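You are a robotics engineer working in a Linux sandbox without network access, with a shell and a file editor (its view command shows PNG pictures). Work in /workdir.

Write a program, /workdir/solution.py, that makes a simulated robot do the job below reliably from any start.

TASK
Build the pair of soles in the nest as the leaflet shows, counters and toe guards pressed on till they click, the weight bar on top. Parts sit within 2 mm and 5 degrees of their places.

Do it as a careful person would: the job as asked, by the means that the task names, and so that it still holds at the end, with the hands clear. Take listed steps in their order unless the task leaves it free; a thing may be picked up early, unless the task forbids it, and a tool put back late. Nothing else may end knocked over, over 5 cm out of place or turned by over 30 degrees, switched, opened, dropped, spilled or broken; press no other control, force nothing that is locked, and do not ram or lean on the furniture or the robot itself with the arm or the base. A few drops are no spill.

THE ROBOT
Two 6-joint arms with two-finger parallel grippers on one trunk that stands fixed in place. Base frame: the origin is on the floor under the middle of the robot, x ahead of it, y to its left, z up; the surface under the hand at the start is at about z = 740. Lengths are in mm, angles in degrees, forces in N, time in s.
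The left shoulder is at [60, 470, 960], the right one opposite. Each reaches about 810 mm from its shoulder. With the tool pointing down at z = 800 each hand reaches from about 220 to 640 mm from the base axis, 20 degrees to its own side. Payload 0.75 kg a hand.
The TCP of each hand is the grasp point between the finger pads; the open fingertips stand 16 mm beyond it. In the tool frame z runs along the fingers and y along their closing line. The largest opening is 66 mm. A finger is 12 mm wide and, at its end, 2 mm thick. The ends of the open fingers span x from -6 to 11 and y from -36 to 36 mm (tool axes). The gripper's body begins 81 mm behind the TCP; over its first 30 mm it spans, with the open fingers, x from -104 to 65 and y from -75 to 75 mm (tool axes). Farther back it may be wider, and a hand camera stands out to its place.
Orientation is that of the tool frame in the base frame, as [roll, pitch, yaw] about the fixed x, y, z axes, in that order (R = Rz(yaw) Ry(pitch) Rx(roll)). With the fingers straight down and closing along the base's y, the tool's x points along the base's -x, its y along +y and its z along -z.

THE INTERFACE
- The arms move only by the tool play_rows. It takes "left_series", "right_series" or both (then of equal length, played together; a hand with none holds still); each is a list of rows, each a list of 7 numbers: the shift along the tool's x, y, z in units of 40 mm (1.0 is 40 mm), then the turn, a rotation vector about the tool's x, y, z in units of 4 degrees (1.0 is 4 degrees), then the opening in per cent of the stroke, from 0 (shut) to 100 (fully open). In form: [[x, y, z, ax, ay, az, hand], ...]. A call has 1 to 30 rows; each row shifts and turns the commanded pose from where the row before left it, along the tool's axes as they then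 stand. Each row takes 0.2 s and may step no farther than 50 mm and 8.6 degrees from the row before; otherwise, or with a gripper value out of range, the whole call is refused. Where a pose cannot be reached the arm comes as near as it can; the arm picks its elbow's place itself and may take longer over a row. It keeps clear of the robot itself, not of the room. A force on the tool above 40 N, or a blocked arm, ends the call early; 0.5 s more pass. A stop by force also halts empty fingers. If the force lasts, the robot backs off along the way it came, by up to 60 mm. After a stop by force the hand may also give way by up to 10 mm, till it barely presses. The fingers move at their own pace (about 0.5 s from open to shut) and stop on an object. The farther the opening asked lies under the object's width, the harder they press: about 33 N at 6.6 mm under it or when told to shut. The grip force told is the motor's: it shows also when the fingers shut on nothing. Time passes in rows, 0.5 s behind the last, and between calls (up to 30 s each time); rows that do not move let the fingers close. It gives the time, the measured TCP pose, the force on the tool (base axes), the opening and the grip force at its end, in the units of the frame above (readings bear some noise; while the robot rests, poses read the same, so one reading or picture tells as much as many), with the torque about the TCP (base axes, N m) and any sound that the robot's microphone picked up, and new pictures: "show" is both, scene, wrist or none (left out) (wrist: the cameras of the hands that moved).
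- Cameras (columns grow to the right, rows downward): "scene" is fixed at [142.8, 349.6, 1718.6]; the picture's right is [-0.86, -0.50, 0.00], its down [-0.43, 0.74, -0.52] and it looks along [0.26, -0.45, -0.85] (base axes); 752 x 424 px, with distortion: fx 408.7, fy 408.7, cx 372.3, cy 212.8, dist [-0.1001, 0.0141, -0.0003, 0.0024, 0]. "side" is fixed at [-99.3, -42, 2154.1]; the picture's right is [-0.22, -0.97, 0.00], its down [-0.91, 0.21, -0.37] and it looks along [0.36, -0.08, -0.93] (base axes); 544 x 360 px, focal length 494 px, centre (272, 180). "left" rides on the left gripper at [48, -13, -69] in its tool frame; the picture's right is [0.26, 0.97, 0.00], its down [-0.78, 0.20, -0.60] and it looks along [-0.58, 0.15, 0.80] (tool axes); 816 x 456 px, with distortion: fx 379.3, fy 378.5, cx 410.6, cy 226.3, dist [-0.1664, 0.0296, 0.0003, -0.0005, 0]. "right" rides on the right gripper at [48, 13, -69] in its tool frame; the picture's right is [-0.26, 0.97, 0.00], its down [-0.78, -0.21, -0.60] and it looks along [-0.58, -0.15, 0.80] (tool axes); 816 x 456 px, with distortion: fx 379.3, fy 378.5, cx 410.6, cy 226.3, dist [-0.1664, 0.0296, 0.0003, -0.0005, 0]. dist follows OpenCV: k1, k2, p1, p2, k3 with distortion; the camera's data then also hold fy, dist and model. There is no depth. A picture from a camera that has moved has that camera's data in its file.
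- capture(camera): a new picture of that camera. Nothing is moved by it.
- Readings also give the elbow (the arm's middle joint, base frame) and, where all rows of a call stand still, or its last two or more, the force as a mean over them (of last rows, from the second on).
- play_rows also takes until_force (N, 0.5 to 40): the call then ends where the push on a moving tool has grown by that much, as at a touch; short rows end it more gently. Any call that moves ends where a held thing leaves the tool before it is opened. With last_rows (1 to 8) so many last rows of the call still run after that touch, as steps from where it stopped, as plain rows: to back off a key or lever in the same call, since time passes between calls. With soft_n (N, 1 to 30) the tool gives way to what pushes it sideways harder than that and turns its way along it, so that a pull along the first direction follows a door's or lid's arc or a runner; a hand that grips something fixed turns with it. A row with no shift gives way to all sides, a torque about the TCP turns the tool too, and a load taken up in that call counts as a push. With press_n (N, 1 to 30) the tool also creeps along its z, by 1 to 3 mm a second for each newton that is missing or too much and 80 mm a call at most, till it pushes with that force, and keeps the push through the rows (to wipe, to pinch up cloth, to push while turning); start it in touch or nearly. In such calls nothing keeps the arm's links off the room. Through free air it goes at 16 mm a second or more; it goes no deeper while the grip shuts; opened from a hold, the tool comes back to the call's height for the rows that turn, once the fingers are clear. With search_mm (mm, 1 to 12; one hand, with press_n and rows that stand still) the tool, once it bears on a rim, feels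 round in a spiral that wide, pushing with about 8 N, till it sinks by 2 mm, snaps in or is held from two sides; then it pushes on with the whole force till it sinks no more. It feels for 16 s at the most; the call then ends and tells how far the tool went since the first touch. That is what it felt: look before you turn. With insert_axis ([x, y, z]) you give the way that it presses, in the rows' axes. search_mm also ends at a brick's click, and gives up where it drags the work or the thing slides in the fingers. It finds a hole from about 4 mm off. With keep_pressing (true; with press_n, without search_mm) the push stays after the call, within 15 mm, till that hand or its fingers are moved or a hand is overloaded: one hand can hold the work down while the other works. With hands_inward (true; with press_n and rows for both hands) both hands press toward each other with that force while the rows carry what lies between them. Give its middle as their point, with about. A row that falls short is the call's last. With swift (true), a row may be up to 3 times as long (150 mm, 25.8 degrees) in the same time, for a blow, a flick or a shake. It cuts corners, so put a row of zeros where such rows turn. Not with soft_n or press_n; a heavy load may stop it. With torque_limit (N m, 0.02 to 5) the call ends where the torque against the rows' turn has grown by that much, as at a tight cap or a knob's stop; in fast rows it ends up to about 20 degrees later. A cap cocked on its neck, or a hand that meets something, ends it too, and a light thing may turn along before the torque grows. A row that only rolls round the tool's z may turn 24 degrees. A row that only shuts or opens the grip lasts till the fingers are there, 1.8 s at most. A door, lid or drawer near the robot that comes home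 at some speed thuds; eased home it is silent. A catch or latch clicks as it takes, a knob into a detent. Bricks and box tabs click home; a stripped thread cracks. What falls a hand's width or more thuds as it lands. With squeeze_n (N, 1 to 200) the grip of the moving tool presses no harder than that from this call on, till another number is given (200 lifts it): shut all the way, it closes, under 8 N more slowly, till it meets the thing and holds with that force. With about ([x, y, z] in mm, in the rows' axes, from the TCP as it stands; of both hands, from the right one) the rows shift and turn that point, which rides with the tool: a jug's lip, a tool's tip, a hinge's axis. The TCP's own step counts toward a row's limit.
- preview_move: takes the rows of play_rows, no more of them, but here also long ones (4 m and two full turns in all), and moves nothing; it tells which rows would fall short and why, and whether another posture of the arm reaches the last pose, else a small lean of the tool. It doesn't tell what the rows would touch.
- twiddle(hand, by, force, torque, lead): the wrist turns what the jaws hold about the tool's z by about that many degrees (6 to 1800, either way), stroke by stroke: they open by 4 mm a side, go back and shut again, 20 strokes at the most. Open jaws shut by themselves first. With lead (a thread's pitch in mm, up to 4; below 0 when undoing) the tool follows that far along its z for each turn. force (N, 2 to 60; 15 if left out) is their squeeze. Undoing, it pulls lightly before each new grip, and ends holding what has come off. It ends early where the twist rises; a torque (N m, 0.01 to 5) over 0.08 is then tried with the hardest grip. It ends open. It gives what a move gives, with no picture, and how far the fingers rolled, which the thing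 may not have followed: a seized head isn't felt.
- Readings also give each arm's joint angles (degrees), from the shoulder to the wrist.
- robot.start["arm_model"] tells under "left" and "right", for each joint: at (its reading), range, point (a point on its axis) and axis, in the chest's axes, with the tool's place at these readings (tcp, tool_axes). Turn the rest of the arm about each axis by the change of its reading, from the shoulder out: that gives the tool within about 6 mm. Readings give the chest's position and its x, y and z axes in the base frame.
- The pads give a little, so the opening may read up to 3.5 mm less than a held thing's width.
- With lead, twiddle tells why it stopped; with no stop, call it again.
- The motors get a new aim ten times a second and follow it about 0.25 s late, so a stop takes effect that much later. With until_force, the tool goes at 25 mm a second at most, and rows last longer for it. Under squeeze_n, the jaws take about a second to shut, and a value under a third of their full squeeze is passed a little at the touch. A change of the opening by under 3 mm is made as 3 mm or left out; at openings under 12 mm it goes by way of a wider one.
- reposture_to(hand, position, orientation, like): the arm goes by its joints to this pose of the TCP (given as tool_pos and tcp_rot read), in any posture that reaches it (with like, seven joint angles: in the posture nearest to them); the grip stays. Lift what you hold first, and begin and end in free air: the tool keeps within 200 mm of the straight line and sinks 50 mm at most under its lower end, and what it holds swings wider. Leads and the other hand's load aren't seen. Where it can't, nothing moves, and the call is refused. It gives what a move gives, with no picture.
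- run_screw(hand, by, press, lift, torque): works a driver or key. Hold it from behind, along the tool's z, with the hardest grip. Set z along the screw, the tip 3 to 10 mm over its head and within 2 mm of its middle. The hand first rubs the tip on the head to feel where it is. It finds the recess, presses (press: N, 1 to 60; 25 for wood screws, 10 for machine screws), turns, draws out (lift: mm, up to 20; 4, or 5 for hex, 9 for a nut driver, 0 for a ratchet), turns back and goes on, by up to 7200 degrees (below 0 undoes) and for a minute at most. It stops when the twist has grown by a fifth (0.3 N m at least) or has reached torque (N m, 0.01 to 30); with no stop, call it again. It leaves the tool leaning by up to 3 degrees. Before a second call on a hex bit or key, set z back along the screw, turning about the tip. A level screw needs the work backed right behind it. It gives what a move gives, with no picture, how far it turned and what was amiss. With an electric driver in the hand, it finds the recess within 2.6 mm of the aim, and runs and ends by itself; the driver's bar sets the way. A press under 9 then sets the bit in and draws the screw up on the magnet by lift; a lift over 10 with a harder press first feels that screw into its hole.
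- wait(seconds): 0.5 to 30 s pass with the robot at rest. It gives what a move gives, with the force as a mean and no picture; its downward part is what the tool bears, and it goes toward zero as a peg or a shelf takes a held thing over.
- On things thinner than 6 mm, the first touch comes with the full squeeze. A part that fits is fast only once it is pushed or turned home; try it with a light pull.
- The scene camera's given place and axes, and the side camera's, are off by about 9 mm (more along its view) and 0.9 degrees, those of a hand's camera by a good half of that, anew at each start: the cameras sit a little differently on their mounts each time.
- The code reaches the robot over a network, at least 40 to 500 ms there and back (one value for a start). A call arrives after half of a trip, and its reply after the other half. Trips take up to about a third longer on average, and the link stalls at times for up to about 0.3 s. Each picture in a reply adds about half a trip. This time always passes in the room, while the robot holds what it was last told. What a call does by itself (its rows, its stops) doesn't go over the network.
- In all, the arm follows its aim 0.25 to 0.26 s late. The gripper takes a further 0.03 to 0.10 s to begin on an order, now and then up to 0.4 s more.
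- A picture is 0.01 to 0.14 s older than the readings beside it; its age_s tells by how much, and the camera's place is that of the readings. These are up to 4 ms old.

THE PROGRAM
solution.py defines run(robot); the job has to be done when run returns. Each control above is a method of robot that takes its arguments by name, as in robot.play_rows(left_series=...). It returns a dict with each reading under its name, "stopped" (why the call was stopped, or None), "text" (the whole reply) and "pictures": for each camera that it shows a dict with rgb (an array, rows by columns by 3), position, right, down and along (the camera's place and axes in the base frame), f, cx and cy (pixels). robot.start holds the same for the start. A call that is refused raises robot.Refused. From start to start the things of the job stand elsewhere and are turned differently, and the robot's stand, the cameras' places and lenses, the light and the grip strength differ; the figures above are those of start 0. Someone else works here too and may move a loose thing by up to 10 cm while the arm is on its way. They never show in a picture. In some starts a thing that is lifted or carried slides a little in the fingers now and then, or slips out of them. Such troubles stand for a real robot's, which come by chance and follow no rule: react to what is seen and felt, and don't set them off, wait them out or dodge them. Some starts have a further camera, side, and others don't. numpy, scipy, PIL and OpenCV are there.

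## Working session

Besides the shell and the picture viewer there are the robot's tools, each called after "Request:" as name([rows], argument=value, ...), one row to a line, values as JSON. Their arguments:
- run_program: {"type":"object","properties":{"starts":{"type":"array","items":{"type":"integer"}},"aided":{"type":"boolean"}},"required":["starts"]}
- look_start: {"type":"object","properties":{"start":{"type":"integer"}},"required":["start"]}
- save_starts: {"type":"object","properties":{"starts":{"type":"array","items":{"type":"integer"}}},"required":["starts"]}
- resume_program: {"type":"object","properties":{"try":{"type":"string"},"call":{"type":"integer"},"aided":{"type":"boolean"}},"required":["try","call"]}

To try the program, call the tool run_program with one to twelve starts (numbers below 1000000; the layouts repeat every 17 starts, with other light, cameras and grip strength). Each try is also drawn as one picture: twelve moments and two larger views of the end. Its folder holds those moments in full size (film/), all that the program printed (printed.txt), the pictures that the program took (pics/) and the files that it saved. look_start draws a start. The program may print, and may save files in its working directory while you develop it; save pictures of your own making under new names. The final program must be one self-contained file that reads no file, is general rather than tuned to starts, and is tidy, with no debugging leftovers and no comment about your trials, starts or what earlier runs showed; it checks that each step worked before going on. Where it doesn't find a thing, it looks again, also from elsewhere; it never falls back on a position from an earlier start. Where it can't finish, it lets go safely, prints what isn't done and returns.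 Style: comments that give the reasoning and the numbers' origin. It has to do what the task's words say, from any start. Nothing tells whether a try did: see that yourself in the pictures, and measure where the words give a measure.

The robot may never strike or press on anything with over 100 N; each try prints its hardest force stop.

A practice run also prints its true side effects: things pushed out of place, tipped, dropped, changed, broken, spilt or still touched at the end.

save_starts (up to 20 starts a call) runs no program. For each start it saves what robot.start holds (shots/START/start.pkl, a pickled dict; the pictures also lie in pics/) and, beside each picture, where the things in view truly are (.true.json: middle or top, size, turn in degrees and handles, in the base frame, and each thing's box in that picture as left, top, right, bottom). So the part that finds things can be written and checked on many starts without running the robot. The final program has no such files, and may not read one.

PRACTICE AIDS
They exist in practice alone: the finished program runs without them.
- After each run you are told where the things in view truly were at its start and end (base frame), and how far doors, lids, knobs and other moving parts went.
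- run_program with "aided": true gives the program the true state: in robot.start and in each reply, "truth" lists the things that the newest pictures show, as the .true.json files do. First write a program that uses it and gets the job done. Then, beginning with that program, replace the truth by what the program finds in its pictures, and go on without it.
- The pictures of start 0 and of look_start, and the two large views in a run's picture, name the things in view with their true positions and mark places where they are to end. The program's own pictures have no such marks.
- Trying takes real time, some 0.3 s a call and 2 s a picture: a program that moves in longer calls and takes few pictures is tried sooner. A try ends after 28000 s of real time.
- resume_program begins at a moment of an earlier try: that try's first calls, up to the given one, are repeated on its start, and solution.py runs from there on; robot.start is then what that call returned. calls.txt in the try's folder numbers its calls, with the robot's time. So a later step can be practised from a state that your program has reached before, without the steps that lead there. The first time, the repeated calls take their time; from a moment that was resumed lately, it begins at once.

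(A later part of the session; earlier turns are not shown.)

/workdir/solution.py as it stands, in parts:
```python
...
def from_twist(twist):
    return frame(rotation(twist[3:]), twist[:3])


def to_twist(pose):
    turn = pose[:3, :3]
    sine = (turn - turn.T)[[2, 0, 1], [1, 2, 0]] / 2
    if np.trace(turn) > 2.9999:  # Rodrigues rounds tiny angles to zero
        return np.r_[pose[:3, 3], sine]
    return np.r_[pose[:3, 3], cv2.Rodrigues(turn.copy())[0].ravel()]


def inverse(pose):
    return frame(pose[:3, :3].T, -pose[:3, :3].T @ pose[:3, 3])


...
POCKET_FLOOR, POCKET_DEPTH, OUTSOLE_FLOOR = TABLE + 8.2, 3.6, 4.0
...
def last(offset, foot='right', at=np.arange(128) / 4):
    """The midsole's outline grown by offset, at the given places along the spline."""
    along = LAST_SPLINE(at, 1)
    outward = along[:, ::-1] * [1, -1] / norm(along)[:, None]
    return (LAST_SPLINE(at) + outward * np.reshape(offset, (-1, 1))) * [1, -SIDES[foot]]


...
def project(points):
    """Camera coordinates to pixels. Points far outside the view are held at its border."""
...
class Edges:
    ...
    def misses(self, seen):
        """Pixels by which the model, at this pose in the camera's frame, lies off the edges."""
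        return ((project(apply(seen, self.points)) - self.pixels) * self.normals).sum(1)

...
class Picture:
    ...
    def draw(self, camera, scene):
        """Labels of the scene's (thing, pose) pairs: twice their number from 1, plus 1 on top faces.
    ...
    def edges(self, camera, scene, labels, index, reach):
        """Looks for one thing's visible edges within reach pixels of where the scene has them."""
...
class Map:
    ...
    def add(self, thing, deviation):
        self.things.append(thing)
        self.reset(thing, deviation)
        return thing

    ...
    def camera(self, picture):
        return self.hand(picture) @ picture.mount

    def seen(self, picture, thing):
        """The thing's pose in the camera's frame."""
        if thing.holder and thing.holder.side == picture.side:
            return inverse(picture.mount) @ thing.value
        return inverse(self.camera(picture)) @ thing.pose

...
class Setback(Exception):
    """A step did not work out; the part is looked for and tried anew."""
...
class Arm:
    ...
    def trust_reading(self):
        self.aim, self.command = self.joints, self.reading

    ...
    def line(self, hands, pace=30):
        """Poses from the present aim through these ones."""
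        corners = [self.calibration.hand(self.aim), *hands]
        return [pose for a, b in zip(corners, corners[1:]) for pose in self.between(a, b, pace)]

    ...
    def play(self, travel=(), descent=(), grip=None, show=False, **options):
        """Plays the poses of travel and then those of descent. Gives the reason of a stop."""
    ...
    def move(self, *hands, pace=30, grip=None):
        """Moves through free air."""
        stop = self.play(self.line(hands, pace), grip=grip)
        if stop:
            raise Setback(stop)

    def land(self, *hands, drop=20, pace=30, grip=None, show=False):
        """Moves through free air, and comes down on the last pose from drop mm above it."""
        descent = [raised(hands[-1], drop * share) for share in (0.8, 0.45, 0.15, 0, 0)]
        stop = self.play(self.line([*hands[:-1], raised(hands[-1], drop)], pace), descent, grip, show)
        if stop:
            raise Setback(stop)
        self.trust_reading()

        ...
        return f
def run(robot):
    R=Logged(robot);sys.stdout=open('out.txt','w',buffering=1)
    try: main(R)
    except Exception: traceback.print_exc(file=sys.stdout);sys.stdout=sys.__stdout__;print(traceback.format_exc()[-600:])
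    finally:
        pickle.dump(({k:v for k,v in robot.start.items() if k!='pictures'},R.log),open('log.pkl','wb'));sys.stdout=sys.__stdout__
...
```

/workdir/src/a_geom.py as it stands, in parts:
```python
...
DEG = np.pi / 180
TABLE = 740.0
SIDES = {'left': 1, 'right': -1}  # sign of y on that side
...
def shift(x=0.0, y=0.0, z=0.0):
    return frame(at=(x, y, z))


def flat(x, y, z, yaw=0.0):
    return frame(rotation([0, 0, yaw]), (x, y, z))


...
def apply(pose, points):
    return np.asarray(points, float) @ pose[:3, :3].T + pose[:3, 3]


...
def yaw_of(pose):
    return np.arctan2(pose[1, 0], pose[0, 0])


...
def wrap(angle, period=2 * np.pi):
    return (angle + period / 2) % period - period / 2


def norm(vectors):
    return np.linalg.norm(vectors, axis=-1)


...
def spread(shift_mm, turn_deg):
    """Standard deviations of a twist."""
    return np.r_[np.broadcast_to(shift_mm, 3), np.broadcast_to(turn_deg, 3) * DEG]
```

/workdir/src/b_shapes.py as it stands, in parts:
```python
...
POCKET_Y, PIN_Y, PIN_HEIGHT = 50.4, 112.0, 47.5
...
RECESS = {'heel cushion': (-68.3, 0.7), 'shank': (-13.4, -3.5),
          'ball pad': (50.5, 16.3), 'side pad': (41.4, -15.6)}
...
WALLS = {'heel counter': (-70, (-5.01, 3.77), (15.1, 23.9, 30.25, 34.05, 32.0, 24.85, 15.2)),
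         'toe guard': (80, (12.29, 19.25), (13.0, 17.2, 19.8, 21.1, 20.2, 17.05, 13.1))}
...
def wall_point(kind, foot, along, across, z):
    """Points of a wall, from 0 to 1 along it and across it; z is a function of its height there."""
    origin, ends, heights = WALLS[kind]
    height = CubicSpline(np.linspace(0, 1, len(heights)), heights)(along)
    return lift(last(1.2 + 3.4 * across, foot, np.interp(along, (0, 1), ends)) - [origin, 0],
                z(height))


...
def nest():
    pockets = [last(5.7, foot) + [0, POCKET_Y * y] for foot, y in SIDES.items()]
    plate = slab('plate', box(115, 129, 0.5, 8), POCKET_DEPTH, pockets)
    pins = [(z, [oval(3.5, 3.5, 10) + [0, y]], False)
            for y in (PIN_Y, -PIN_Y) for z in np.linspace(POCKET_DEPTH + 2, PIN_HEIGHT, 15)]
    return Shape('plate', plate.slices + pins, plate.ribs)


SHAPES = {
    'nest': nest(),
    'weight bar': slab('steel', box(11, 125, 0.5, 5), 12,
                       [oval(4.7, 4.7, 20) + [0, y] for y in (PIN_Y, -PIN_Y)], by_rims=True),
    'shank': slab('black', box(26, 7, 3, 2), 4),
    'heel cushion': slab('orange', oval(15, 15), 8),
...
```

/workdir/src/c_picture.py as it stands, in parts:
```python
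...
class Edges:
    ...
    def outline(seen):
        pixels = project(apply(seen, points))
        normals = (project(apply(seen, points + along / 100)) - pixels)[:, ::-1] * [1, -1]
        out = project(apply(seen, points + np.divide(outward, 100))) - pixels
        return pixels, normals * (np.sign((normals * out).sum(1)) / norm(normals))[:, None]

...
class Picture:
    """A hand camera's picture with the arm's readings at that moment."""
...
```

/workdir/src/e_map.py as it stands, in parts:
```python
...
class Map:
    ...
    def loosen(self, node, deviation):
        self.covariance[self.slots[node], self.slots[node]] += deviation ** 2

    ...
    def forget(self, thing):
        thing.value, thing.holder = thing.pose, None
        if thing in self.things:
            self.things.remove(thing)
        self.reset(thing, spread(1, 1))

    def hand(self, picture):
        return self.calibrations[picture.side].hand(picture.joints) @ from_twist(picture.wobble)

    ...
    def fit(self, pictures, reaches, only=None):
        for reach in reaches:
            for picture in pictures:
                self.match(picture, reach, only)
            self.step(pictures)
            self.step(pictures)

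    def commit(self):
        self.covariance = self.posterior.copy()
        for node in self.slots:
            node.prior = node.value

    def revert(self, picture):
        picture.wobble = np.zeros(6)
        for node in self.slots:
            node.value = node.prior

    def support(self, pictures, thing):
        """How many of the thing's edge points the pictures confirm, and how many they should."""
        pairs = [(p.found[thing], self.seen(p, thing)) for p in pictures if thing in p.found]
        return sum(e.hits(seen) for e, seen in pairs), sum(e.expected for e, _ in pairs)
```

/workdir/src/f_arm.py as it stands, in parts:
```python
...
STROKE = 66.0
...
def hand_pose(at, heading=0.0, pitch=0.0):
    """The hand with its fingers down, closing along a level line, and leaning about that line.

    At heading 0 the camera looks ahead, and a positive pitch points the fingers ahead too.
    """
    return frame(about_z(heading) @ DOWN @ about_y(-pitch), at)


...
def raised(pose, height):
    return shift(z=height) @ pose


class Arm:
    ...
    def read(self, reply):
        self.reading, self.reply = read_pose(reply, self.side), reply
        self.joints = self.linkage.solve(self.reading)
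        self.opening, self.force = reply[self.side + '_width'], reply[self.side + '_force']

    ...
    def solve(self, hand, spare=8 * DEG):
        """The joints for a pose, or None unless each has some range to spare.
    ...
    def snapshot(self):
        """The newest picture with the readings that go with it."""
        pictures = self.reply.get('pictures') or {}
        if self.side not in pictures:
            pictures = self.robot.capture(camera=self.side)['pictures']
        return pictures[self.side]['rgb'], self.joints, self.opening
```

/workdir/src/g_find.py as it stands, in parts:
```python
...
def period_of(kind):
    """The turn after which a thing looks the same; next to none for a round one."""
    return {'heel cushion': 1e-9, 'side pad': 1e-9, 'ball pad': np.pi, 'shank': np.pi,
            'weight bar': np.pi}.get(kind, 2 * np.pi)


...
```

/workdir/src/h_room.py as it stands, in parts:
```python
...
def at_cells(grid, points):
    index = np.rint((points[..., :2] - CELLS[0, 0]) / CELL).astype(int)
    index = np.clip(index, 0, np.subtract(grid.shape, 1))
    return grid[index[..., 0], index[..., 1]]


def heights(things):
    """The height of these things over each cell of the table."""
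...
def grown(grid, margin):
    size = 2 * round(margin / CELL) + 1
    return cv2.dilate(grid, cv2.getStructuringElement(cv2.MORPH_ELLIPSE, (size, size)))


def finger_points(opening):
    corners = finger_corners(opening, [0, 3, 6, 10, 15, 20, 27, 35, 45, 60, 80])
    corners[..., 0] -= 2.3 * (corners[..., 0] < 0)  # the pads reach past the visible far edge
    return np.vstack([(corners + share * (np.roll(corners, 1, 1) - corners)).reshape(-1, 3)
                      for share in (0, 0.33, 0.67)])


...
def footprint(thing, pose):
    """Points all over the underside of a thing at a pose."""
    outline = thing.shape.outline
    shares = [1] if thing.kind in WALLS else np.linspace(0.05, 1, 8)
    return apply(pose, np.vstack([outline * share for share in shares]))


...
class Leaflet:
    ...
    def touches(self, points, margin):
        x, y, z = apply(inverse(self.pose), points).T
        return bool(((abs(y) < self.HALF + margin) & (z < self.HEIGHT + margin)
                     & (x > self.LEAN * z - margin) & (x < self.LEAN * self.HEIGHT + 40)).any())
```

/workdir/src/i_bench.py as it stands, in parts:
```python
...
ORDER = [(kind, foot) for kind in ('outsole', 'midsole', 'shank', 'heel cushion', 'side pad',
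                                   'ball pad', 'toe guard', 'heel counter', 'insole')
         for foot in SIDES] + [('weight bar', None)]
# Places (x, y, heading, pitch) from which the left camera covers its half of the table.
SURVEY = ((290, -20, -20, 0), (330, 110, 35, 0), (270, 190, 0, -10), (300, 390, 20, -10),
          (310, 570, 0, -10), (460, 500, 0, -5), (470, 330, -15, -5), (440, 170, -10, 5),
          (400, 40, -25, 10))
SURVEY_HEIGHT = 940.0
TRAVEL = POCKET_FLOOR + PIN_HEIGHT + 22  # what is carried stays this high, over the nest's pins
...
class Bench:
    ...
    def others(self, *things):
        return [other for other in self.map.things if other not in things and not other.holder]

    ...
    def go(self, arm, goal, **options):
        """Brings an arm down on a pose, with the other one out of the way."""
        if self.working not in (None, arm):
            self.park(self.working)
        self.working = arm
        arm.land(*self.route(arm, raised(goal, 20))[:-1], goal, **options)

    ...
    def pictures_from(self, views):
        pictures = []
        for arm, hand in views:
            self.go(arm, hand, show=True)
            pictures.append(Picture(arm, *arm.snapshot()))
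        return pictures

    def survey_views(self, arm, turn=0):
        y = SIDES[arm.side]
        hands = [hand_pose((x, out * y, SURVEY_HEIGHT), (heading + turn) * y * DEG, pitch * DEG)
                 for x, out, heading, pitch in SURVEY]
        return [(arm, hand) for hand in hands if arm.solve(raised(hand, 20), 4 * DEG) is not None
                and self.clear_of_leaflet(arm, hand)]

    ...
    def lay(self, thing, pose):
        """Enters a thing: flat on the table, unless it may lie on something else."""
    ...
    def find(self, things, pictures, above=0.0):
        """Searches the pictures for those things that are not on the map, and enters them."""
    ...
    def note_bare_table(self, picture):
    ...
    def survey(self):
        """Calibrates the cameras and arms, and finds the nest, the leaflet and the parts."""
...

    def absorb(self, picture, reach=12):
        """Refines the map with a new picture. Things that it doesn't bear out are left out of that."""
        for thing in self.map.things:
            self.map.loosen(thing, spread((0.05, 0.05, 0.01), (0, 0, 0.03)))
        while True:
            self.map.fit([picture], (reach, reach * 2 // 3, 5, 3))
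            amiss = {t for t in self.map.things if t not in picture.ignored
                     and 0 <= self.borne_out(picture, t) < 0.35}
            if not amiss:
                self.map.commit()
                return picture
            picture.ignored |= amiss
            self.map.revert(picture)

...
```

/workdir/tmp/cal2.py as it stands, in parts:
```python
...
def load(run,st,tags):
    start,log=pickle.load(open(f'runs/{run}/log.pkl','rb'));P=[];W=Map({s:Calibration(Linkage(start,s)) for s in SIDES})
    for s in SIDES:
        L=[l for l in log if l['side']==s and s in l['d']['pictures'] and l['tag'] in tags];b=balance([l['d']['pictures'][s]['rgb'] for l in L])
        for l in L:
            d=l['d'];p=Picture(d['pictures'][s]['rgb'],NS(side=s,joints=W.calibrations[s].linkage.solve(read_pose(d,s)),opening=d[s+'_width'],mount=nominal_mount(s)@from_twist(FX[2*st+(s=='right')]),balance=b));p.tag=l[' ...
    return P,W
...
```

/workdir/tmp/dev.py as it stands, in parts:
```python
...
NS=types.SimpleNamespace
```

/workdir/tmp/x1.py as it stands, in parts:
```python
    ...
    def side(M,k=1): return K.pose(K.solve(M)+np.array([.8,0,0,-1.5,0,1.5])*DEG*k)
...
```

```bash
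cd /workdir; python - <<'E'
import re
s=open('src/i_bench.py').read()
old=s[s.index("SURVEY = (("):s.index("SURVEY_HEIGHT = ")]
new='''SURVEY = ((260, 340, -20, -15), (260, 180, -20, -15), (260, 60, -20, -15), (290, -20, -20, 0),
          (400, 40, -25, 5), (400, 100, 0, -15), (470, 220, -40, -15), (470, 340, -15, -15),
          (470, 380, 40, -15), (470, 460, 40, -15), (470, 500, 0, -15), (300, 500, 0, -15))
'''
s=s.replace(old,new)
old=s[s.index("    def absorb("):]
new='''    def absorb(self, pictures, reach=12, wanted=(), above=0.0):
        """Refines the map with new pictures, and searches them for the wanted things.

        A thing that a picture doesn't bear out is left out of it.
        """
        for thing in self.map.things:
            self.map.loosen(thing, spread((0.05, 0.05, 0.01), (0, 0, 0.03)))
        while True:
            self.map.fit(pictures, (reach, reach * 2 // 3, 5, 3))
            amiss = [(picture, thing) for picture in pictures for thing in self.map.things
                     if thing not in picture.ignored and 0 <= self.borne_out(picture, thing) < 0.35]
            if not amiss:
                break
            for picture, thing in amiss:
                picture.ignored.add(thing)
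            self.map.revert(pictures)
        if wanted:
            self.find(wanted, pictures, above)
            self.map.fit(pictures, (5, 3))
        self.map.commit()

    def borne_out(self, picture, thing):
        """The share of a thing's edges that the picture confirms; -1 if too little of it shows."""
        hits, expected = self.map.support([picture], thing)
        return -1 if expected < 12 else 0 if thing in picture.ignored else hits / expected

    def look(self, arm, reach=12):
        picture = Picture(arm, *arm.snapshot())
        self.absorb([picture], reach)
        return picture

    def hunt(self, thing, near=None):
        """Looks for a thing where it was last, then all over the table. Gives whether it is found."""
        self.map.forget(thing)
        rounds = [] if near is None else [
            lambda: self.views(np.r_[near[:2], TABLE], 230, 2),
            lambda: self.views(np.r_[near[:2], TABLE], 330, 4)]
        rounds += [lambda arm=arm, turn=turn: self.survey_views(arm, turn)
                   for turn in (20, -20) for arm in self.arms.values()]
        for views in rounds:
            pictures = self.pictures_from(views())
            if pictures:
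                self.absorb(pictures, wanted=[p for p in self.parts if p not in self.map.things])
            if thing in self.map.things:
                return True
        return False
'''
s=s.replace(old,new)
open('src/i_bench.py','w').write(s)
s=open('src/e_map.py').read()
s=s.replace('''    def revert(self, picture):
        picture.wobble = np.zeros(6)
''','''    def revert(self, pictures):
        for picture in pictures:
            picture.wobble = np.zeros(6)
''')
open('src/e_map.py','w').write(s)
E
cat > src/j_grasp.py <<'E'

# ---------------------------------------------------------------- choosing a grasp

WAIST = (-20.0, -3.4)  # where a right sole is narrowest and its sides are parallel
# Per kind: the fingertips' height over its underside, and how far it sinks below its seat's rim.
# The tips stay 0.7 mm over that rim where they can; a pad or a shank drops the last bit.
HOLD = {'outsole': (4.6, 3.6), 'midsole': (7.0, 6.0), 'shank': (1.2, 4.0),
        'heel cushion': (3.5, 8.0), 'side pad': (3.5, 8.0), 'ball pad': (3.5, 8.0),
        'toe guard': (10.0, 8.0), 'heel counter': (18.0, 8.0), 'insole': (0.7, 0.0),
        'weight bar': (2.0, PIN_HEIGHT - 22)}
PITCHES = (0, 10, -10, 20, -20, 28, -28, 35)  # beyond these the camera comes down on the table
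LEEWAY = 11.0  # the fingers open by this much more than the width of what they take


class Grasp:
    """A hand's pose in a thing's frame, the width between the fingers, and a cost."""

    def __init__(self, tips, heading, pitch, width, cost):
        lowest = 6 * abs(np.sin(pitch))  # a leaning finger, 12 mm wide, has one corner lower
        self.hand = raised(hand_pose(tips, heading, pitch), lowest) @ shift(*-TIP)
        self.width, self.opening = width, min(width + LEEWAY, STROKE)
        self.cost = cost + (pitch / (20 * DEG)) ** 2 + 0.5 * (pitch < 0)


def grasps(thing):
    """All ways to take a thing, with the closing line level."""
    kind, z = thing.kind, HOLD[thing.kind][0]
    a, b = thing.shape.outline[:, :2].max(0)
    if kind in WALLS:  # pinched, best at the middle, where it is pressed on most evenly
        along = np.linspace(0.2, 0.8, 7)
        inner, outer = (wall_point(kind, thing.foot, along, across, lambda h: np.minimum(z, h - 8))
                        for across in (0, 1))
        lines = [((p + q) / 2, np.arctan2(*(q - p)[1::-1]) + np.pi / 2, 3.4, 60 * (t - 0.5) ** 2)
                 for p, q, t in zip(inner, outer, along)]
    elif thing.foot:
        width = {'outsole': 51.0, 'midsole': 41.8, 'insole': 40.3}[kind]
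        lines = [((WAIST[0], -SIDES[thing.foot] * WAIST[1], z), 0, width, 0)]
    elif kind == 'weight bar':
        lines = [((0, 0, z), np.pi / 2, 2 * a, 0)]
    elif period_of(kind) < 1:
        lines = [((0, 0, z), heading * DEG, 2 * a, 0) for heading in range(0, 180, 20)]
    else:  # across, or else end to end
        lines = [((0, 0, z), 0, 2 * b, 0), ((0, 0, z), np.pi / 2, 2 * a, 4)]
    return [Grasp(tips, heading + flip, pitch * DEG, width, cost)
            for tips, heading, width, cost in lines for flip in (0, np.pi) for pitch in PITCHES]


def turns_of(kind):
    """The turns that leave a thing as it was."""
    step = max(period_of(kind), 30 * DEG)
    return [flat(0, 0, 0, yaw) for yaw in np.arange(0, 2 * np.pi - 0.01, step)]


class Planner:
    """Weighs grasps for one thing against the arms' reach and whatever stands around."""

    def __init__(self, bench, thing):
        self.bench, self.thing, self.grasps = bench, thing, grasps(thing)
        self.heights = heights(bench.others(thing))
        self.near, self.far = grown(self.heights, 2), grown(self.heights, 8)
        known = grown(heights(bench.others()), 4) > TABLE
        self.unknown = grown((~bench.bare & ~known).astype('u1'), 3)

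    def strain(self, arm, hand):
        """The cost of a pose to an arm: infinite out of reach, high near a limit."""
        joints = arm.solve(hand)
        if joints is None or arm.solve(raised(hand, TRAVEL + 40 - hand[2, 3]), 4 * DEG) is None:
            return np.inf
        spare = np.minimum(joints - arm.linkage.low, arm.linkage.high - joints).min()
        return (max(0, 1 - spare / (25 * DEG)) * 3
                + max(0, 1 - (joints[2] - arm.linkage.crank) / (60 * DEG)) * 5)

    def crowding(self, arm, hand, opening):
        """The cost of what stands near the hand: infinite if it would be touched."""
        fingers, body = apply(hand, finger_points(opening)), apply(hand, BODY)
        if ((at_cells(self.near, fingers) > np.maximum(fingers[:, 2], fingers[:, 2].min() + 4)).any()
                or (at_cells(self.far, body) > body[:, 2] - 8).any()
                or self.bench.leaflet.touches(np.vstack([body, fingers]), 6)):
            return np.inf
        low = fingers[fingers[:, 2] < TABLE + 14]
        return (2 * (at_cells(self.far, fingers) > fingers[:, 2] + 4).any()
                + 3 * at_cells(self.unknown, low).sum() / max(len(low), 1)
                + 2 * self.bench.leaflet.touches(body, 25))

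    def best(self, start, goals):
        """The cheapest (cost, arm, grasp, goal) that takes the thing from start to one of goals."""
        options = []
        for arm, grasp in itertools.product(self.bench.arms.values(), self.grasps):
            first = grasp.cost + self.strain(arm, start @ grasp.hand)
            for k, goal in enumerate(goals if first < np.inf else ()):
                turn = abs(wrap(yaw_of(goal) - yaw_of(start)))
                cost = first + 2 * self.strain(arm, goal @ grasp.hand) + 0.2 * turn
                if cost < np.inf:
                    options.append((cost, arm, grasp, k))
        best = (np.inf, None, None, None)
        for cost, arm, grasp, k in sorted(options, key=lambda option: option[0]):
            if cost >= best[0]:
                break
            cost += self.crowding(arm, start @ grasp.hand, grasp.opening)
            if cost < best[0]:
                cost += self.crowding(arm, goals[k] @ grasp.hand, grasp.opening)
            if cost < best[0]:
                best = (cost, arm, grasp, k)
        return best

    def free_spots(self):
        """Poses on the bare table where the thing has room, with the fingers, in the arms' middle."""
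        taken = grown(((self.heights > TABLE) | (self.unknown > 0)).astype('u1'), 12)
        spots = []
        for x, y, yaw in itertools.product(range(240, 560, 20), range(-400, 401, 20),
                                           np.arange(0, period_of(self.thing.kind), np.pi / 4)):
            pose = flat(x, y, TABLE, yaw)
            if not at_cells(taken, footprint(self.thing, pose)).any():
                spots.append(pose)
        return spots

    def by_way_of_table(self, start, goals):
        """The cheapest first leg of a way over the table: (cost, arm, grasp, place)."""
        middle = (start[:2, 3] + goals[0][:2, 3]) / 2
        shoulders = np.array([arm.linkage.shoulder[:2] for arm in self.bench.arms.values()])
        spots = sorted(self.free_spots(), key=lambda pose: norm(shoulders - pose[:2, 3]).max()
                       + 0.2 * norm(middle - pose[:2, 3]))
        best = (np.inf, None, None, None)
        for tried, spot in enumerate(spots[:120]):
            if tried >= 16 and best[0] < np.inf:
                break
            cost, arm, grasp, _ = self.best(start, [spot])
            if cost < best[0]:
                cost += self.best(spot, goals)[0]
            if cost < best[0]:
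                best = (cost, arm, grasp, spot)
        return best
E
cat > tmp/plan1.py <<'E'
UPTO='j';exec(open('/workdir/tmp/dev.py').read());cv2.setNumThreads(1)
def seat(B,kind,foot):
    n=B.nest.pose
    if kind=='weight bar': return n@shift(z=22)
    o=n@shift(y=POCKET_Y*SIDES[foot])
    if kind=='outsole': return o
    m=o@shift(z=4)
    if kind=='midsole': return m
    if kind in RECESS: x,y=RECESS[kind];return m@shift(x,-SIDES[foot]*y,14-SHAPES[kind].height)
    if kind in WALLS: return m@shift(WALLS[kind][0],0,6)
    return m@shift(z=14)
for st in map(int,sys.argv[1:]):
    B=pickle.load(open(f'tmp/B{st}.pkl','rb'));out=[];t0=time.time()
    for (kind,foot),t in zip(ORDER,B.parts):
        if t not in B.map.things: out.append('-');continue
        P=Planner(B,t);goals=[seat(B,kind,foot)@T for T in turns_of(kind)]
        c,a,g,k=P.best(t.pose,goals);txt='%s:%.0f'%(kind[:6],c)
        if a: txt+='%s%+.0f'%(a.side[0],np.degrees(np.arcsin(g.hand[2,0])))
        if c>9:
            c2,a,g,spot=P.by_way_of_table(t.pose,goals);txt+='/via %.0f'%c2
            if a is None: txt+=str(t.pose[:3,3].round())
        out.append(txt);old=t.pose;t.value=goals[k or 0]
        B.bare|=grown((heights([NS(shape=t.shape,pose=old)])>TABLE).astype('u1'),15)>0
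    print(st,B.nest.pose[:2,3].round(),'%.0fs'%(time.time()-t0),' '.join(out),flush=True)
E
(python tmp/plan1.py 0 1 2 3 & python tmp/plan1.py 4 5 6 7 8; wait)
```

```text
0 [ 372. -205.] 158s outsol:2r-20 outsol:0r-10 midsol:inf/via 1 midsol:0r+0 shank:1r-10 shank:inf/via inf[ 627. -330.  753.] heel c:inf/via inf[561.  46. 740.] heel c:inf/via inf[ 528. -377.  740.] side p:inf/via inf[524. 235. 740.] side p:inf/via inf[ 569. -501.  740.] ball p:inf/via inf[314. 287. 740.] - toe gu:4r-28 toe gu:3r-20 heel c:inf/via inf[640.  33. 740.] heel c:inf/via inf[634.  29. 745.] insole:inf/via 1 insole:1r+0 weight:1r-10
4 [320.  -4.] 166s outsol:1l+10 outsol:1r-10 midsol:0l+0 midsol:0r+0 shank:0l+0 shank:inf/via inf[603. -73. 766.] heel c:inf/via inf[522. 162. 740.] heel c:inf/via inf[ 546. -143.  740.] side p:inf/via inf[ 561. -255.  740.] side p:inf/via inf[448. 484. 740.] ball p:inf/via inf[ 572. -329.  740.] - toe gu:5l-28 toe gu:5r-35 heel c:1l+0 heel c:1r+0 insole:0l+0 insole:0r+0 weight:4r-28
1 [ 322. -105.] 138s outsol:5l-20 outsol:0r+0 midsol:5l-20 midsol:0r+0 shank:0r+0 shank:inf/via inf[678. 182. 740.] heel c:inf/via inf[ 526. -212.  740.] heel c:inf/via inf[281. 405. 740.] side p:inf/via inf[561. 302. 740.] side p:inf/via inf[ 442. -425.  740.] ball p:inf/via inf[ 618. -381.  740.] ball p:inf/via inf[402. 413. 740.] toe gu:5r-28 toe gu:0r+0 heel c:1l-10 heel c:1r-20 insole:4l-20 insole:2r+0 weight:2r-20
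5 [ 321. -107.] 175s outsol:5l-20 outsol:0r-10 midsol:5l-20 midsol:0r+0 shank:6l-20 shank:0r+0 heel c:inf/via inf[505. 151. 740.] heel c:inf/via inf[ 491. -400.  740.] side p:inf/via inf[555. 176. 740.] side p:inf/via inf[ 442. -491.  740.] ball p:inf/via inf[652. 149. 740.] ball p:inf/via inf[ 623. -488.  740.] toe gu:6r-28 toe gu:2r+20 heel c:5l-28 heel c:1r+0 insole:5l-20 insole:2r+0 weight:1r-10
2 [ 367. -103.] 147s outsol:7l-28 outsol:0r-10 midsol:7l-28 midsol:0r+0 shank:1r-20 shank:inf/via 2 heel c:inf/via inf[617. 343. 740.] heel c:inf/via inf[ 606. -441.  740.] side p:inf/via inf[658. 152. 740.] side p:inf/via inf[ 515. -413.  740.] ball p:inf/via inf[ 471. -416.  740.] ball p:inf/via inf[573.  90. 740.] toe gu:inf/via 13 toe gu:2r+20 heel c:inf/via inf[728. 166. 740.] heel c:0r+0 insole:7l-20 insole:1r-10 weight:3r-10
6 [327.  -4.] 165s outsol:0l-10 outsol:0r-10 midsol:1l+0 midsol:2r+0 shank:0l+0 shank:inf/via inf[609. -71. 767.] heel c:inf/via inf[614. 254. 740.] heel c:inf/via inf[ 506. -182.  740.] side p:inf/via inf[ 504. -435.  740.] side p:inf/via inf[680. 327. 740.] ball p:inf/via inf[461. 337. 740.] ball p:inf/via inf[ 436. -334.  740.] toe gu:3l-20 toe gu:6r-28 heel c:1l+0 heel c:2r+10 insole:0l+0 insole:0r+0 weight:5r-28
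Still running in the background as job /tmp/bash_jobs.1000/8815805470dd (pid 3437).
```

```bash
cd /workdir; kill -- -$(cat /tmp/bash_jobs.1000/8815805470dd/pid) 2>/dev/null; (python tmp/find3.py 0 1 2 3 & python tmp/find3.py 4 5 6 7 8; wait)
```

```text
0 13 75 4s leaflet [251. -33.] -2 err [ 1.16 -0.02  0.11] [0.35 0.42 0.36] ['shank [ 604. -398.  754.] 316/440', 'MISSING ball pad']
4 13 77 4s leaflet [270.  -0.] 0 err [-1.16  2.62  0.07] [1.09 0.46 0.31] ['heel cushion [ 546. -141.  740.] 103/265', 'MISSING ball pad']
5 12 73 4s leaflet [264. -27.] 0 err [ 0.92 -1.69 -0.03] [0.28 0.4  0.29] []
1 12 76 4s leaflet [255.  -9.] -2 err [0.61 1.17 0.03] [3.44 1.31 0.23] []
6 11 70 7s leaflet [273.   0.] 0 err [5.36 3.22 0.01] [3.03 1.08 0.38] ['heel cushion [ 505. -181.  740.] 147/260']
2 12 73 3s leaflet [273.  -0.] 0 err [-3.65  1.49  0.03] [0.22 0.4  0.32] []
3 12 71 6s leaflet [273.   0.] 0 err [-1.45 -1.03 -0.03] [0.68 0.49 0.28] []
7 12 76 3s leaflet [270.   0.] 0 err [ 2.75 -1.65  0.09] [0.41 0.37 0.37] []
8 10 50 2s leaflet [273.  -0.] 0 err [-4.03 -0.51  0.03] [0.55 0.52 0.33] []
```

```bash
cd /workdir; cat > src/k_job.py <<'E'

# ---------------------------------------------------------------- the job

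def misfit(pose, goal, points):
    """How far, seen from above, the worst of these points lies from where the goal has it."""
    return norm((apply(pose, points) - apply(goal, points))[:, :2]).max()


def short_of(kind):
    """How far over its seat a part is let go, for the fingertips to clear the rim."""
    tips, depth = HOLD[kind]
    return 0.0 if kind == 'weight bar' else max(0.0, depth + 0.5 - tips)


class Job(Bench):

    def __init__(self, robot):
        super().__init__(robot)
        self.built = {}  # (kind, foot): the part that sits there

    def seat(self, kind, foot):
        """Where a part belongs, going by the part that takes it."""
        if kind == 'weight bar':
            return self.nest.pose @ shift(z=OUTSOLE_FLOOR + 14 + 4)
        if kind == 'outsole':
            return self.nest.pose @ shift(y=POCKET_Y * SIDES[foot])
        if kind == 'midsole':
            return self.built['outsole', foot].pose @ shift(z=OUTSOLE_FLOOR)
        midsole = self.built['midsole', foot].pose
        if kind in RECESS:
            x, y = RECESS[kind]
            return midsole @ shift(x, -SIDES[foot] * y, 14 - SHAPES[kind].height)
        if kind in WALLS:
            return midsole @ shift(WALLS[kind][0], 0, 10 - OUTSOLE_FLOOR)
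        return midsole @ shift(z=14)

    # ---- taking

    def settle(self, arm, goal, points, tolerance, tries=4):
        """Lands again until these points of the hand lie true; each landing corrects the last."""
        for _ in range(tries):
            note('  settle', (arm.hand - goal)[:3, 3], round(misfit(arm.hand, goal, points), 2))
            if misfit(arm.hand, goal, points) < tolerance and abs(arm.hand - goal)[2, 3] < 2:
                return
            arm.land(goal, drop=16)
        note('  settle end', (arm.hand - goal)[:3, 3], round(misfit(arm.hand, goal, points), 2))

    def lower(self, arm, goal):
        """Comes straight down from a landing, 4 mm a row."""
        stop = arm.play(descent=arm.line([goal], 4) + [goal])
        note('  lower', (arm.hand - goal)[:3, 3], arm.force, stop)
        return stop

    def take(self, thing, arm, grasp):
        top = thing.shape.height - HOLD[thing.kind][0]
        self.go(arm, raised(thing.pose @ grasp.hand, top + 50), grip=grasp.opening, show=True)
        self.map.loosen(thing, spread((1.5, 1.5, 0), (0, 0, 1)))
        before = thing.pose
        picture = self.look(arm)
        note(' view', self.map.support([picture], thing), to_twist(inverse(before) @ thing.pose) / spread(1, 1), picture=picture)
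        if self.borne_out(picture, thing) < 0.45:
            self.hunt(thing, thing.pose[:3, 3])
            raise Setback('it is not where it was')
        arm.land(raised(thing.pose @ grasp.hand, top + 7), show=True)
        before = thing.pose
        picture = self.look(arm)
        note(' close', self.map.support([picture], thing), to_twist(inverse(before) @ thing.pose) / spread(1, 1), thing.pose[:3, 3], picture=picture)
        if 0 <= self.borne_out(picture, thing) < 0.35:
            self.hunt(thing, thing.pose[:3, 3])
            raise Setback('it is not where it was')
        goal = thing.pose @ grasp.hand
        self.settle(arm, raised(goal, top + 7), TIP[None], 1.5)
        self.lower(arm, goal)
        for _ in range(3):
            if (arm.hand - goal)[2, 3] > 0.6:
                arm.trust_reading()
                self.lower(arm, goal)
        held = inverse(arm.hand) @ thing.pose
        arm.play(grip=0)
        note(' grip', arm.opening, grasp.width, arm.reply[arm.side + '_grasp_force'], (arm.hand - goal)[:3, 3], arm.force)
        if not -4.5 < arm.opening - grasp.width < 3 or arm.opening < 0.8:
            arm.move(raised(arm.hand, 0), grip=grasp.opening)
            arm.move(raised(arm.hand, 50))
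            raise Setback('the fingers did not find it')
        # The fingers centre it and square it up.
        off = to_twist(held @ grasp.hand) * [1, 0, 1, 0, 1, 0]
        self.map.put(thing, from_twist(off) @ inverse(grasp.hand), spread(0.6, 1.5), arm)

    # ---- setting down

    def hover(self, thing, arm, goal, height):
        """Brings the held thing over its goal, and measures the two against each other."""
        self.go(arm, raised(goal() @ inverse(thing.value), height), show=True)
        self.map.loosen(thing, spread(0.4, 0.5))
        before, seat = thing.value, goal()
        picture = self.look(arm, 14)
        note(' hover', self.map.support([picture], thing), to_twist(inverse(before) @ thing.value) / spread(1, 1), 'off', to_twist(inverse(goal()) @ thing.pose) / spread(1, 1), arm.opening, picture=picture)
        return picture

    def put(self, thing, arm, grasp, goal, depth, short):
        self.hover(thing, arm, goal, depth + 15)
        self.hover(thing, arm, goal, depth + 4)
        outline = apply(thing.value, thing.shape.outline)
        if period_of(thing.kind) < 1:
            outline = thing.value[None, :3, 3]
        self.settle(arm, raised(goal() @ inverse(thing.value), depth + 3), outline, 0.6, 6)
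        self.lower(arm, raised(goal() @ inverse(thing.value), short - 0.5))
        for _ in range(2):
            if (thing.pose - goal())[2, 3] > short + 0.3:
                self.lower(arm, raised(arm.calibration.hand(arm.aim), -2))
        picture = Picture(arm, *arm.snapshot())
        note(' down', to_twist(inverse(goal()) @ thing.pose) / spread(1, 1), picture=picture)
        if thing.kind in WALLS:
            arm.play(descent=[arm.calibration.hand(arm.aim)] * 20, press_n=25, insert_axis=list(-arm.hand[2, :3]))
            note(' press', to_twist(inverse(goal()) @ thing.pose) / spread(1, 1), arm.force, arm.reply['text'], picture=Picture(arm, *arm.snapshot()))
        pose = raised(thing.pose, -short)
        arm.play(grip=grasp.opening - 3)
        self.map.put(thing, pose, spread((1, 1, 1.5), (2, 2, 1.5)))
        arm.trust_reading()
        arm.land(raised(arm.hand, 45), grip=grasp.opening, show=True)
        picture = self.look(arm)
        note(' after', self.map.support([picture], thing), to_twist(inverse(goal()) @ thing.pose) / spread(1, 1), thing.pose[:3, 3], picture=picture)

    def fit_part(self, kind, foot):
        spare = [p for p in self.parts if p.kind == kind and p.foot in (foot, None)
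                 and p not in self.built.values()]
        if not any(p in self.map.things for p in spare) and not self.hunt(spare[0]):
            raise Setback('it is nowhere to be seen')
        thing = max((p for p in spare if p in self.map.things),
                    key=lambda p: p.pose[1, 3] * SIDES.get(foot, 0))
        planner, turns = Planner(self, thing), turns_of(kind)
        goals = [raised(self.seat(kind, foot) @ turn, short_of(kind)) for turn in turns]
        cost, arm, grasp, k = planner.best(thing.pose, goals)
        note(kind, foot, thing.pose[:3, 3], 'cost', cost, arm and arm.side, grasp and np.degrees(np.arcsin(grasp.hand[2, 0])))
        if cost > 10:
            other, *leg = planner.by_way_of_table(thing.pose, goals)
            if other + 6 < cost:
                arm, grasp, spot = leg
                note(' relay', other, arm.side, spot[:3, 3], yaw_of(spot) / DEG)
                self.take(thing, arm, grasp)
                self.put(thing, arm, grasp, lambda: spot, 0, 0)
                self.lay(thing, thing.pose)
                return
        if arm is None:
            raise Setback('no arm can take it there')
        self.take(thing, arm, grasp)
        self.put(thing, arm, grasp, lambda: self.seat(kind, foot) @ turns[k], HOLD[kind][1],
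                 short_of(kind))
        self.built[kind, foot] = thing

    def build(self):
        for kind, foot in ORDER:
            for _ in range(4):
                if (kind, foot) in self.built:
                    break
                checkpoint(self)
                try:
                    self.fit_part(kind, foot)
                except Setback as setback:
                    note('SETBACK', setback)
                    if any(t.holder for t in self.map.things):
                        return


def run(robot):
    job = Job(robot)
    job.survey()
    job.build()
E
python - <<'E'
s=open('/workdir/src/i_bench.py').read()
s=s.replace('''        self.absorb([picture], reach)
        return picture''','''        self.absorb([picture], reach)
        self.note_bare_table(picture)
        return picture''')
open('/workdir/src/i_bench.py','w').write(s)
s=open('/workdir/src/j_grasp.py').read()
s=s.replace('''        middle = (start[:2, 3] + goals[0][:2, 3]) / 2
''','''        best = (np.inf, None, None, None)
        if self.best(start, [start])[0] == np.inf:
            return best
        middle = (start[:2, 3] + goals[0][:2, 3]) / 2
''').replace('''        best = (np.inf, None, None, None)
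        for tried''','''        for tried''')
open('/workdir/src/j_grasp.py','w').write(s)
E
cat > build.py <<'E'
import sys,glob,re
s='\n'.join(open(f).read() for f in sorted(glob.glob('/workdir/src/[a-z]_*.py')))
if len(sys.argv)>1: s=s.replace('def run(robot)','def real_run(robot)')+open('/workdir/tmp/logger.py').read()+open(sys.argv[1]).read()
else: s=re.sub(r'(?m)^ *(note|checkpoint)\(.*\)\n','',s)
open('/workdir/solution.py','w').write(s)
compile(s,'solution.py','exec')
E
cat > tmp/logger.py <<'E'

import sys,pickle,time,os,traceback,glob,types,io,json
np.set_printoptions(precision=2,suppress=True,linewidth=250)
cv2.setNumThreads(1)
G={}
class Logged:
    def __init__(s,robot):
        s.r=robot;s.start=robot.start;s.Refused=robot.Refused;s.log=[];s.n=0;s.t=robot.start['time_s']
    def __getattr__(s,name):
        if name.startswith('__') or name=='r': raise AttributeError(name)
        def f(**kw):
            d=getattr(s.r,name)(**kw);s.n+=1;s.t=d.get('time_s',s.t)
            s.log.append((name,kw,{k:(v if k!='pictures' else {c:s.n for c in v}) for k,v in d.items()}))
            for l in d.get('text','').split('\n'):
                if 'sound' in l.lower() or 'heard' in l.lower(): print('   ##',l)
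            if d.get('stopped'): print('   ## stopped',d['stopped'])
            return d
        return f
def overlay(W,pic,sc=1,text='',crop=None):
    im=cv2.resize((np.sqrt(np.clip(pic.image,0,255)/255)*255).astype('u1'),None,fx=sc,fy=sc,interpolation=cv2.INTER_CUBIC);cam=W.camera(pic);scene=[(t,cam@W.seen(pic,t)) for t in W.things];lab=pic.draw(cam,scene)
    big=cv2.resize(lab//2,None,fx=sc,fy=sc,interpolation=cv2.INTER_NEAREST)
    for k,t in enumerate(W.things):
        e=pic.edges(cam,scene,lab,k,3);seen=W.seen(pic,t)
        for u,m in zip(project(apply(seen,e.points)),e.misses(seen)): cv2.circle(im,tuple(np.rint((u+.5)*sc-.5).astype(int)),1,(0,255,0) if abs(m)<1 else (255,0,0),-1)
        if len(e.points)<.5*e.expected or not e.expected:
            cs,_=cv2.findContours((big==k+1).astype('u1'),cv2.RETR_LIST,cv2.CHAIN_APPROX_NONE);cv2.drawContours(im,cs,-1,(255,0,255),1)
    cv2.putText(im,text,(5,20),0,.6,(255,255,0),2)
    return im
def note(*a,picture=None):
    R=G['R'];print('%4d %5.0f'%(R.n,R.t),*[round(float(x),2) if isinstance(x,(float,np.floating)) else x for x in a])
    if picture is not None:
        os.makedirs('o',exist_ok=True);cv2.imwrite('o/%04d.jpg'%R.n,overlay(G['job'].map,picture,1,'%d %s'%(R.n,a[0]))[...,::-1],[1,93])
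class _P(pickle.Pickler):
    def persistent_id(s,o):
        if isinstance(o,Logged): return ('robot',)
        if isinstance(o,type) and globals().get(o.__name__) is o: return ('class',o.__name__)
        if isinstance(o,Shape): return ('shape',next(k for k,v in SHAPES.items() if v is o))
        if isinstance(o,dict) and 'rgb' in o: return ('none',)
class _U(pickle.Unpickler):
    def persistent_load(s,p):
        return {'robot':lambda:G.get('R'),'class':lambda:globals()[p[1]],'shape':lambda:SHAPES[p[1]],'none':lambda:None}[p[0]]()
def checkpoint(job):
    R=G['R'];os.makedirs('ck',exist_ok=True)
    with open('ck/%04d_%.1f.pkl'%(R.n,R.t),'wb') as f: _P(f).dump(job)
def restore(R):
    if R.start['time_s']==0: return None
    st=os.getcwd().split('_start')[1].split('_')[0]
    fs=sorted(glob.glob('/workdir/runs/*_start%s*/ck/*_%.1f.pkl'%(st,R.start['time_s'])))
    print('restoring',fs,os.getcwd())
    R.n=int(os.path.basename(fs[-1]).split('_')[0]);job=_U(open(fs[-1],'rb')).load()
    for a in job.arms.values(): a.reply=dict(a.reply,pictures={})
    return job
def run(robot):
    R=G['R']=Logged(robot);sys.stdout=open('out.txt','w',buffering=1);t0=time.process_time()
    try: main(R)
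    except Exception: traceback.print_exc(file=sys.stdout);sys.stdout=sys.__stdout__;print(traceback.format_exc()[-600:])
    finally:
        print('cpu',time.process_time()-t0,'sim',R.t)
        pickle.dump(({k:v for k,v in robot.start.items() if k!='pictures'},R.log),open('log.pkl','wb'));sys.stdout=sys.__stdout__
E
cat > tmp/x3.py <<'E'
def main(robot):
    job=G['job']=restore(robot)
    if job is None:
        job=G['job']=Job(robot);job.survey()
        for t in job.parts: note(t.name,t.pose[:3,3] if t in job.map.things else 'MISSING')
    job.build()
E
python build.py tmp/x3.py
```

```text
(no output)
```

Request:
run_program(starts=[7,5])

```text
start 7: the program ran to its end; ended at 254 s after 82 calls; force stops 0; side effects: none; picture: runs/010_start7/film.png
truly, at the start (base frame, mm): left outsole middle [370.0, 170.0, 745.0], turned -92.0 degrees; left midsole middle [343.0, 265.0, 747.0], turned -90.0 degrees; heel cushion middle [526.0, 444.0, 744.0], turned -168.0 degrees; ball pad middle [582.0, 76.0, 744.0], turned 92.0 degrees; side pad middle [244.0, 459.0, 744.0], turned -6.0 degrees; shank middle [488.0, 337.0, 742.0], turned -51.0 degrees; left insole middle [333.0, 352.0, 752.0], turned -88.0 degrees; right outsole middle [322.0, -267.0, 745.0], turned -88.0 degrees; right midsole middle [416.0, -385.0, 747.0], turned -91.0 degrees; heel cushion middle [606.0, -473.0, 744.0], turned 21.0 degrees; ball pad middle [542.0, -499.0, 744.0], turned 108.0 degrees; side pad middle [576.0, -326.0, 744.0], turned -128.0 degrees; shank middle [291.0, -276.0, 746.0], turned -111.0 degrees; right insole middle [343.0, -473.0, 752.0], turned -90.0 degrees; weight bar middle [520.0, -55.0, 746.0], turned -90.0 degrees; left heel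 counter middle [562.0, 203.0, 757.0], turned 168.0 degrees
truly, at the end (base frame, mm): left outsole middle [378.0, 171.0, 745.0], turned -97.0 degrees; left midsole middle [343.0, 265.0, 747.0], turned -90.0 degrees; heel cushion middle [526.0, 444.0, 744.0], turned -168.0 degrees; ball pad middle [582.0, 76.0, 744.0], turned 92.0 degrees; side pad middle [244.0, 459.0, 744.0], turned -6.0 degrees; shank middle [488.0, 337.0, 742.0], turned -51.0 degrees; left insole middle [333.0, 352.0, 752.0], turned -88.0 degrees; right outsole middle [372.0, -103.0, 756.0], turned -90.0 degrees; right midsole middle [416.0, -385.0, 747.0], turned -91.0 degrees; heel cushion middle [606.0, -473.0, 744.0], turned 21.0 degrees; ball pad middle [542.0, -499.0, 744.0], turned 108.0 degrees; side pad middle [576.0, -326.0, 744.0], turned -128.0 degrees; shank middle [342.0, -110.0, 756.0], turned -114.0 degrees; right insole middle [343.0, -473.0, 752.0], turned -90.0 degrees; weight bar middle [520.0, -55.0, 746.0], turned -90.0 degrees; left heel counter middle [562.0, 203.0, 757.0], turned 168.0 degrees
  File "solution.py", line 1723, in run
    try: main(R)
         ~~~~^^^
  File "solution.py", line 1733, in main
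    job.build()
    ~~~~~~~~~^^
  File "solution.py", line 1658, in build
    self.fit_part(kind, foot)
    ~~~~~~~~~~~~~^^^^^^^^^^^^
  File "solution.py", line 1632, in fit_part
    goals = [raised(self.seat(kind, foot) @ turn, short_of(kind)) for turn in turns]
                    ~~~~~~~~~^^^^^^^^^^^^
  File "solution.py", line 1528, in seat
    return self.built['outsole', foot].pose @ shift(z=OUTSOLE_FLOOR)
           ~~~~~~~~~~^^^^^^^^^^^^^^^^^
KeyError: ('outsole', 'left')

cpu 99.983839605 sim 254.1

start 5: the program ran to its end; ended at 301 s after 90 calls; force stops 0; side effects: none; picture: runs/010_start5/film.png
truly, at the start (base frame, mm): left outsole middle [326.0, 109.0, 745.0], turned -94.0 degrees; left midsole middle [308.0, 215.0, 747.0], turned -89.0 degrees; heel cushion middle [504.0, 153.0, 744.0], turned -175.0 degrees; ball pad middle [652.0, 151.0, 744.0], turned 55.0 degrees; side pad middle [554.0, 177.0, 744.0], turned -125.0 degrees; shank middle [559.0, 405.0, 742.0], turned 171.0 degrees; left insole middle [368.0, 345.0, 752.0], turned -76.0 degrees; right outsole middle [299.0, -326.0, 745.0], turned -85.0 degrees; right midsole middle [291.0, -436.0, 747.0], turned -92.0 degrees; heel cushion middle [490.0, -399.0, 744.0], turned 14.0 degrees; ball pad middle [622.0, -486.0, 744.0], turned 57.0 degrees; side pad middle [441.0, -490.0, 744.0], turned 168.0 degrees; shank middle [545.0, -498.0, 742.0], turned 178.0 degrees; right insole middle [293.0, -523.0, 752.0], turned -90.0 degrees; weight bar middle [470.0, -105.0, 746.0], turned -90.0 degrees; left heel counter middle [530.0, 81.0, 757.0], turned 1.0 degrees
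truly, at the end (base frame, mm): left outsole middle [330.0, 108.0, 745.0], turned -98.0 degrees; left midsole middle [308.0, 215.0, 747.0], turned -89.0 degrees; heel cushion middle [504.0, 153.0, 744.0], turned -175.0 degrees; ball pad middle [652.0, 151.0, 744.0], turned 55.0 degrees; side pad middle [554.0, 177.0, 744.0], turned -125.0 degrees; shank middle [559.0, 405.0, 742.0], turned 171.0 degrees; left insole middle [368.0, 345.0, 752.0], turned -76.0 degrees; right outsole middle [301.0, -327.0, 745.0], turned -85.0 degrees; right midsole middle [291.0, -436.0, 747.0], turned -92.0 degrees; heel cushion middle [490.0, -399.0, 744.0], turned 14.0 degrees; ball pad middle [622.0, -486.0, 744.0], turned 57.0 degrees; side pad middle [441.0, -490.0, 744.0], turned 168.0 degrees; shank middle [545.0, -498.0, 742.0], turned 178.0 degrees; right insole middle [293.0, -523.0, 752.0], turned -90.0 degrees; weight bar middle [470.0, -105.0, 746.0], turned -90.0 degrees; left heel counter middle [530.0, 81.0, 757.0], turned 1.0 degrees
  File "solution.py", line 1723, in run
    try: main(R)
         ~~~~^^^
  File "solution.py", line 1733, in main
    job.build()
    ~~~~~~~~~^^
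  File "solution.py", line 1658, in build
    self.fit_part(kind, foot)
    ~~~~~~~~~~~~~^^^^^^^^^^^^
  File "solution.py", line 1632, in fit_part
    goals = [raised(self.seat(kind, foot) @ turn, short_of(kind)) for turn in turns]
                    ~~~~~~~~~^^^^^^^^^^^^
  File "solution.py", line 1528, in seat
    return self.built['outsole', foot].pose @ shift(z=OUTSOLE_FLOOR)
           ~~~~~~~~~~^^^^^^^^^^^^^^^^^
KeyError: ('outsole', 'left')

cpu 93.883859529 sim 300.9
```

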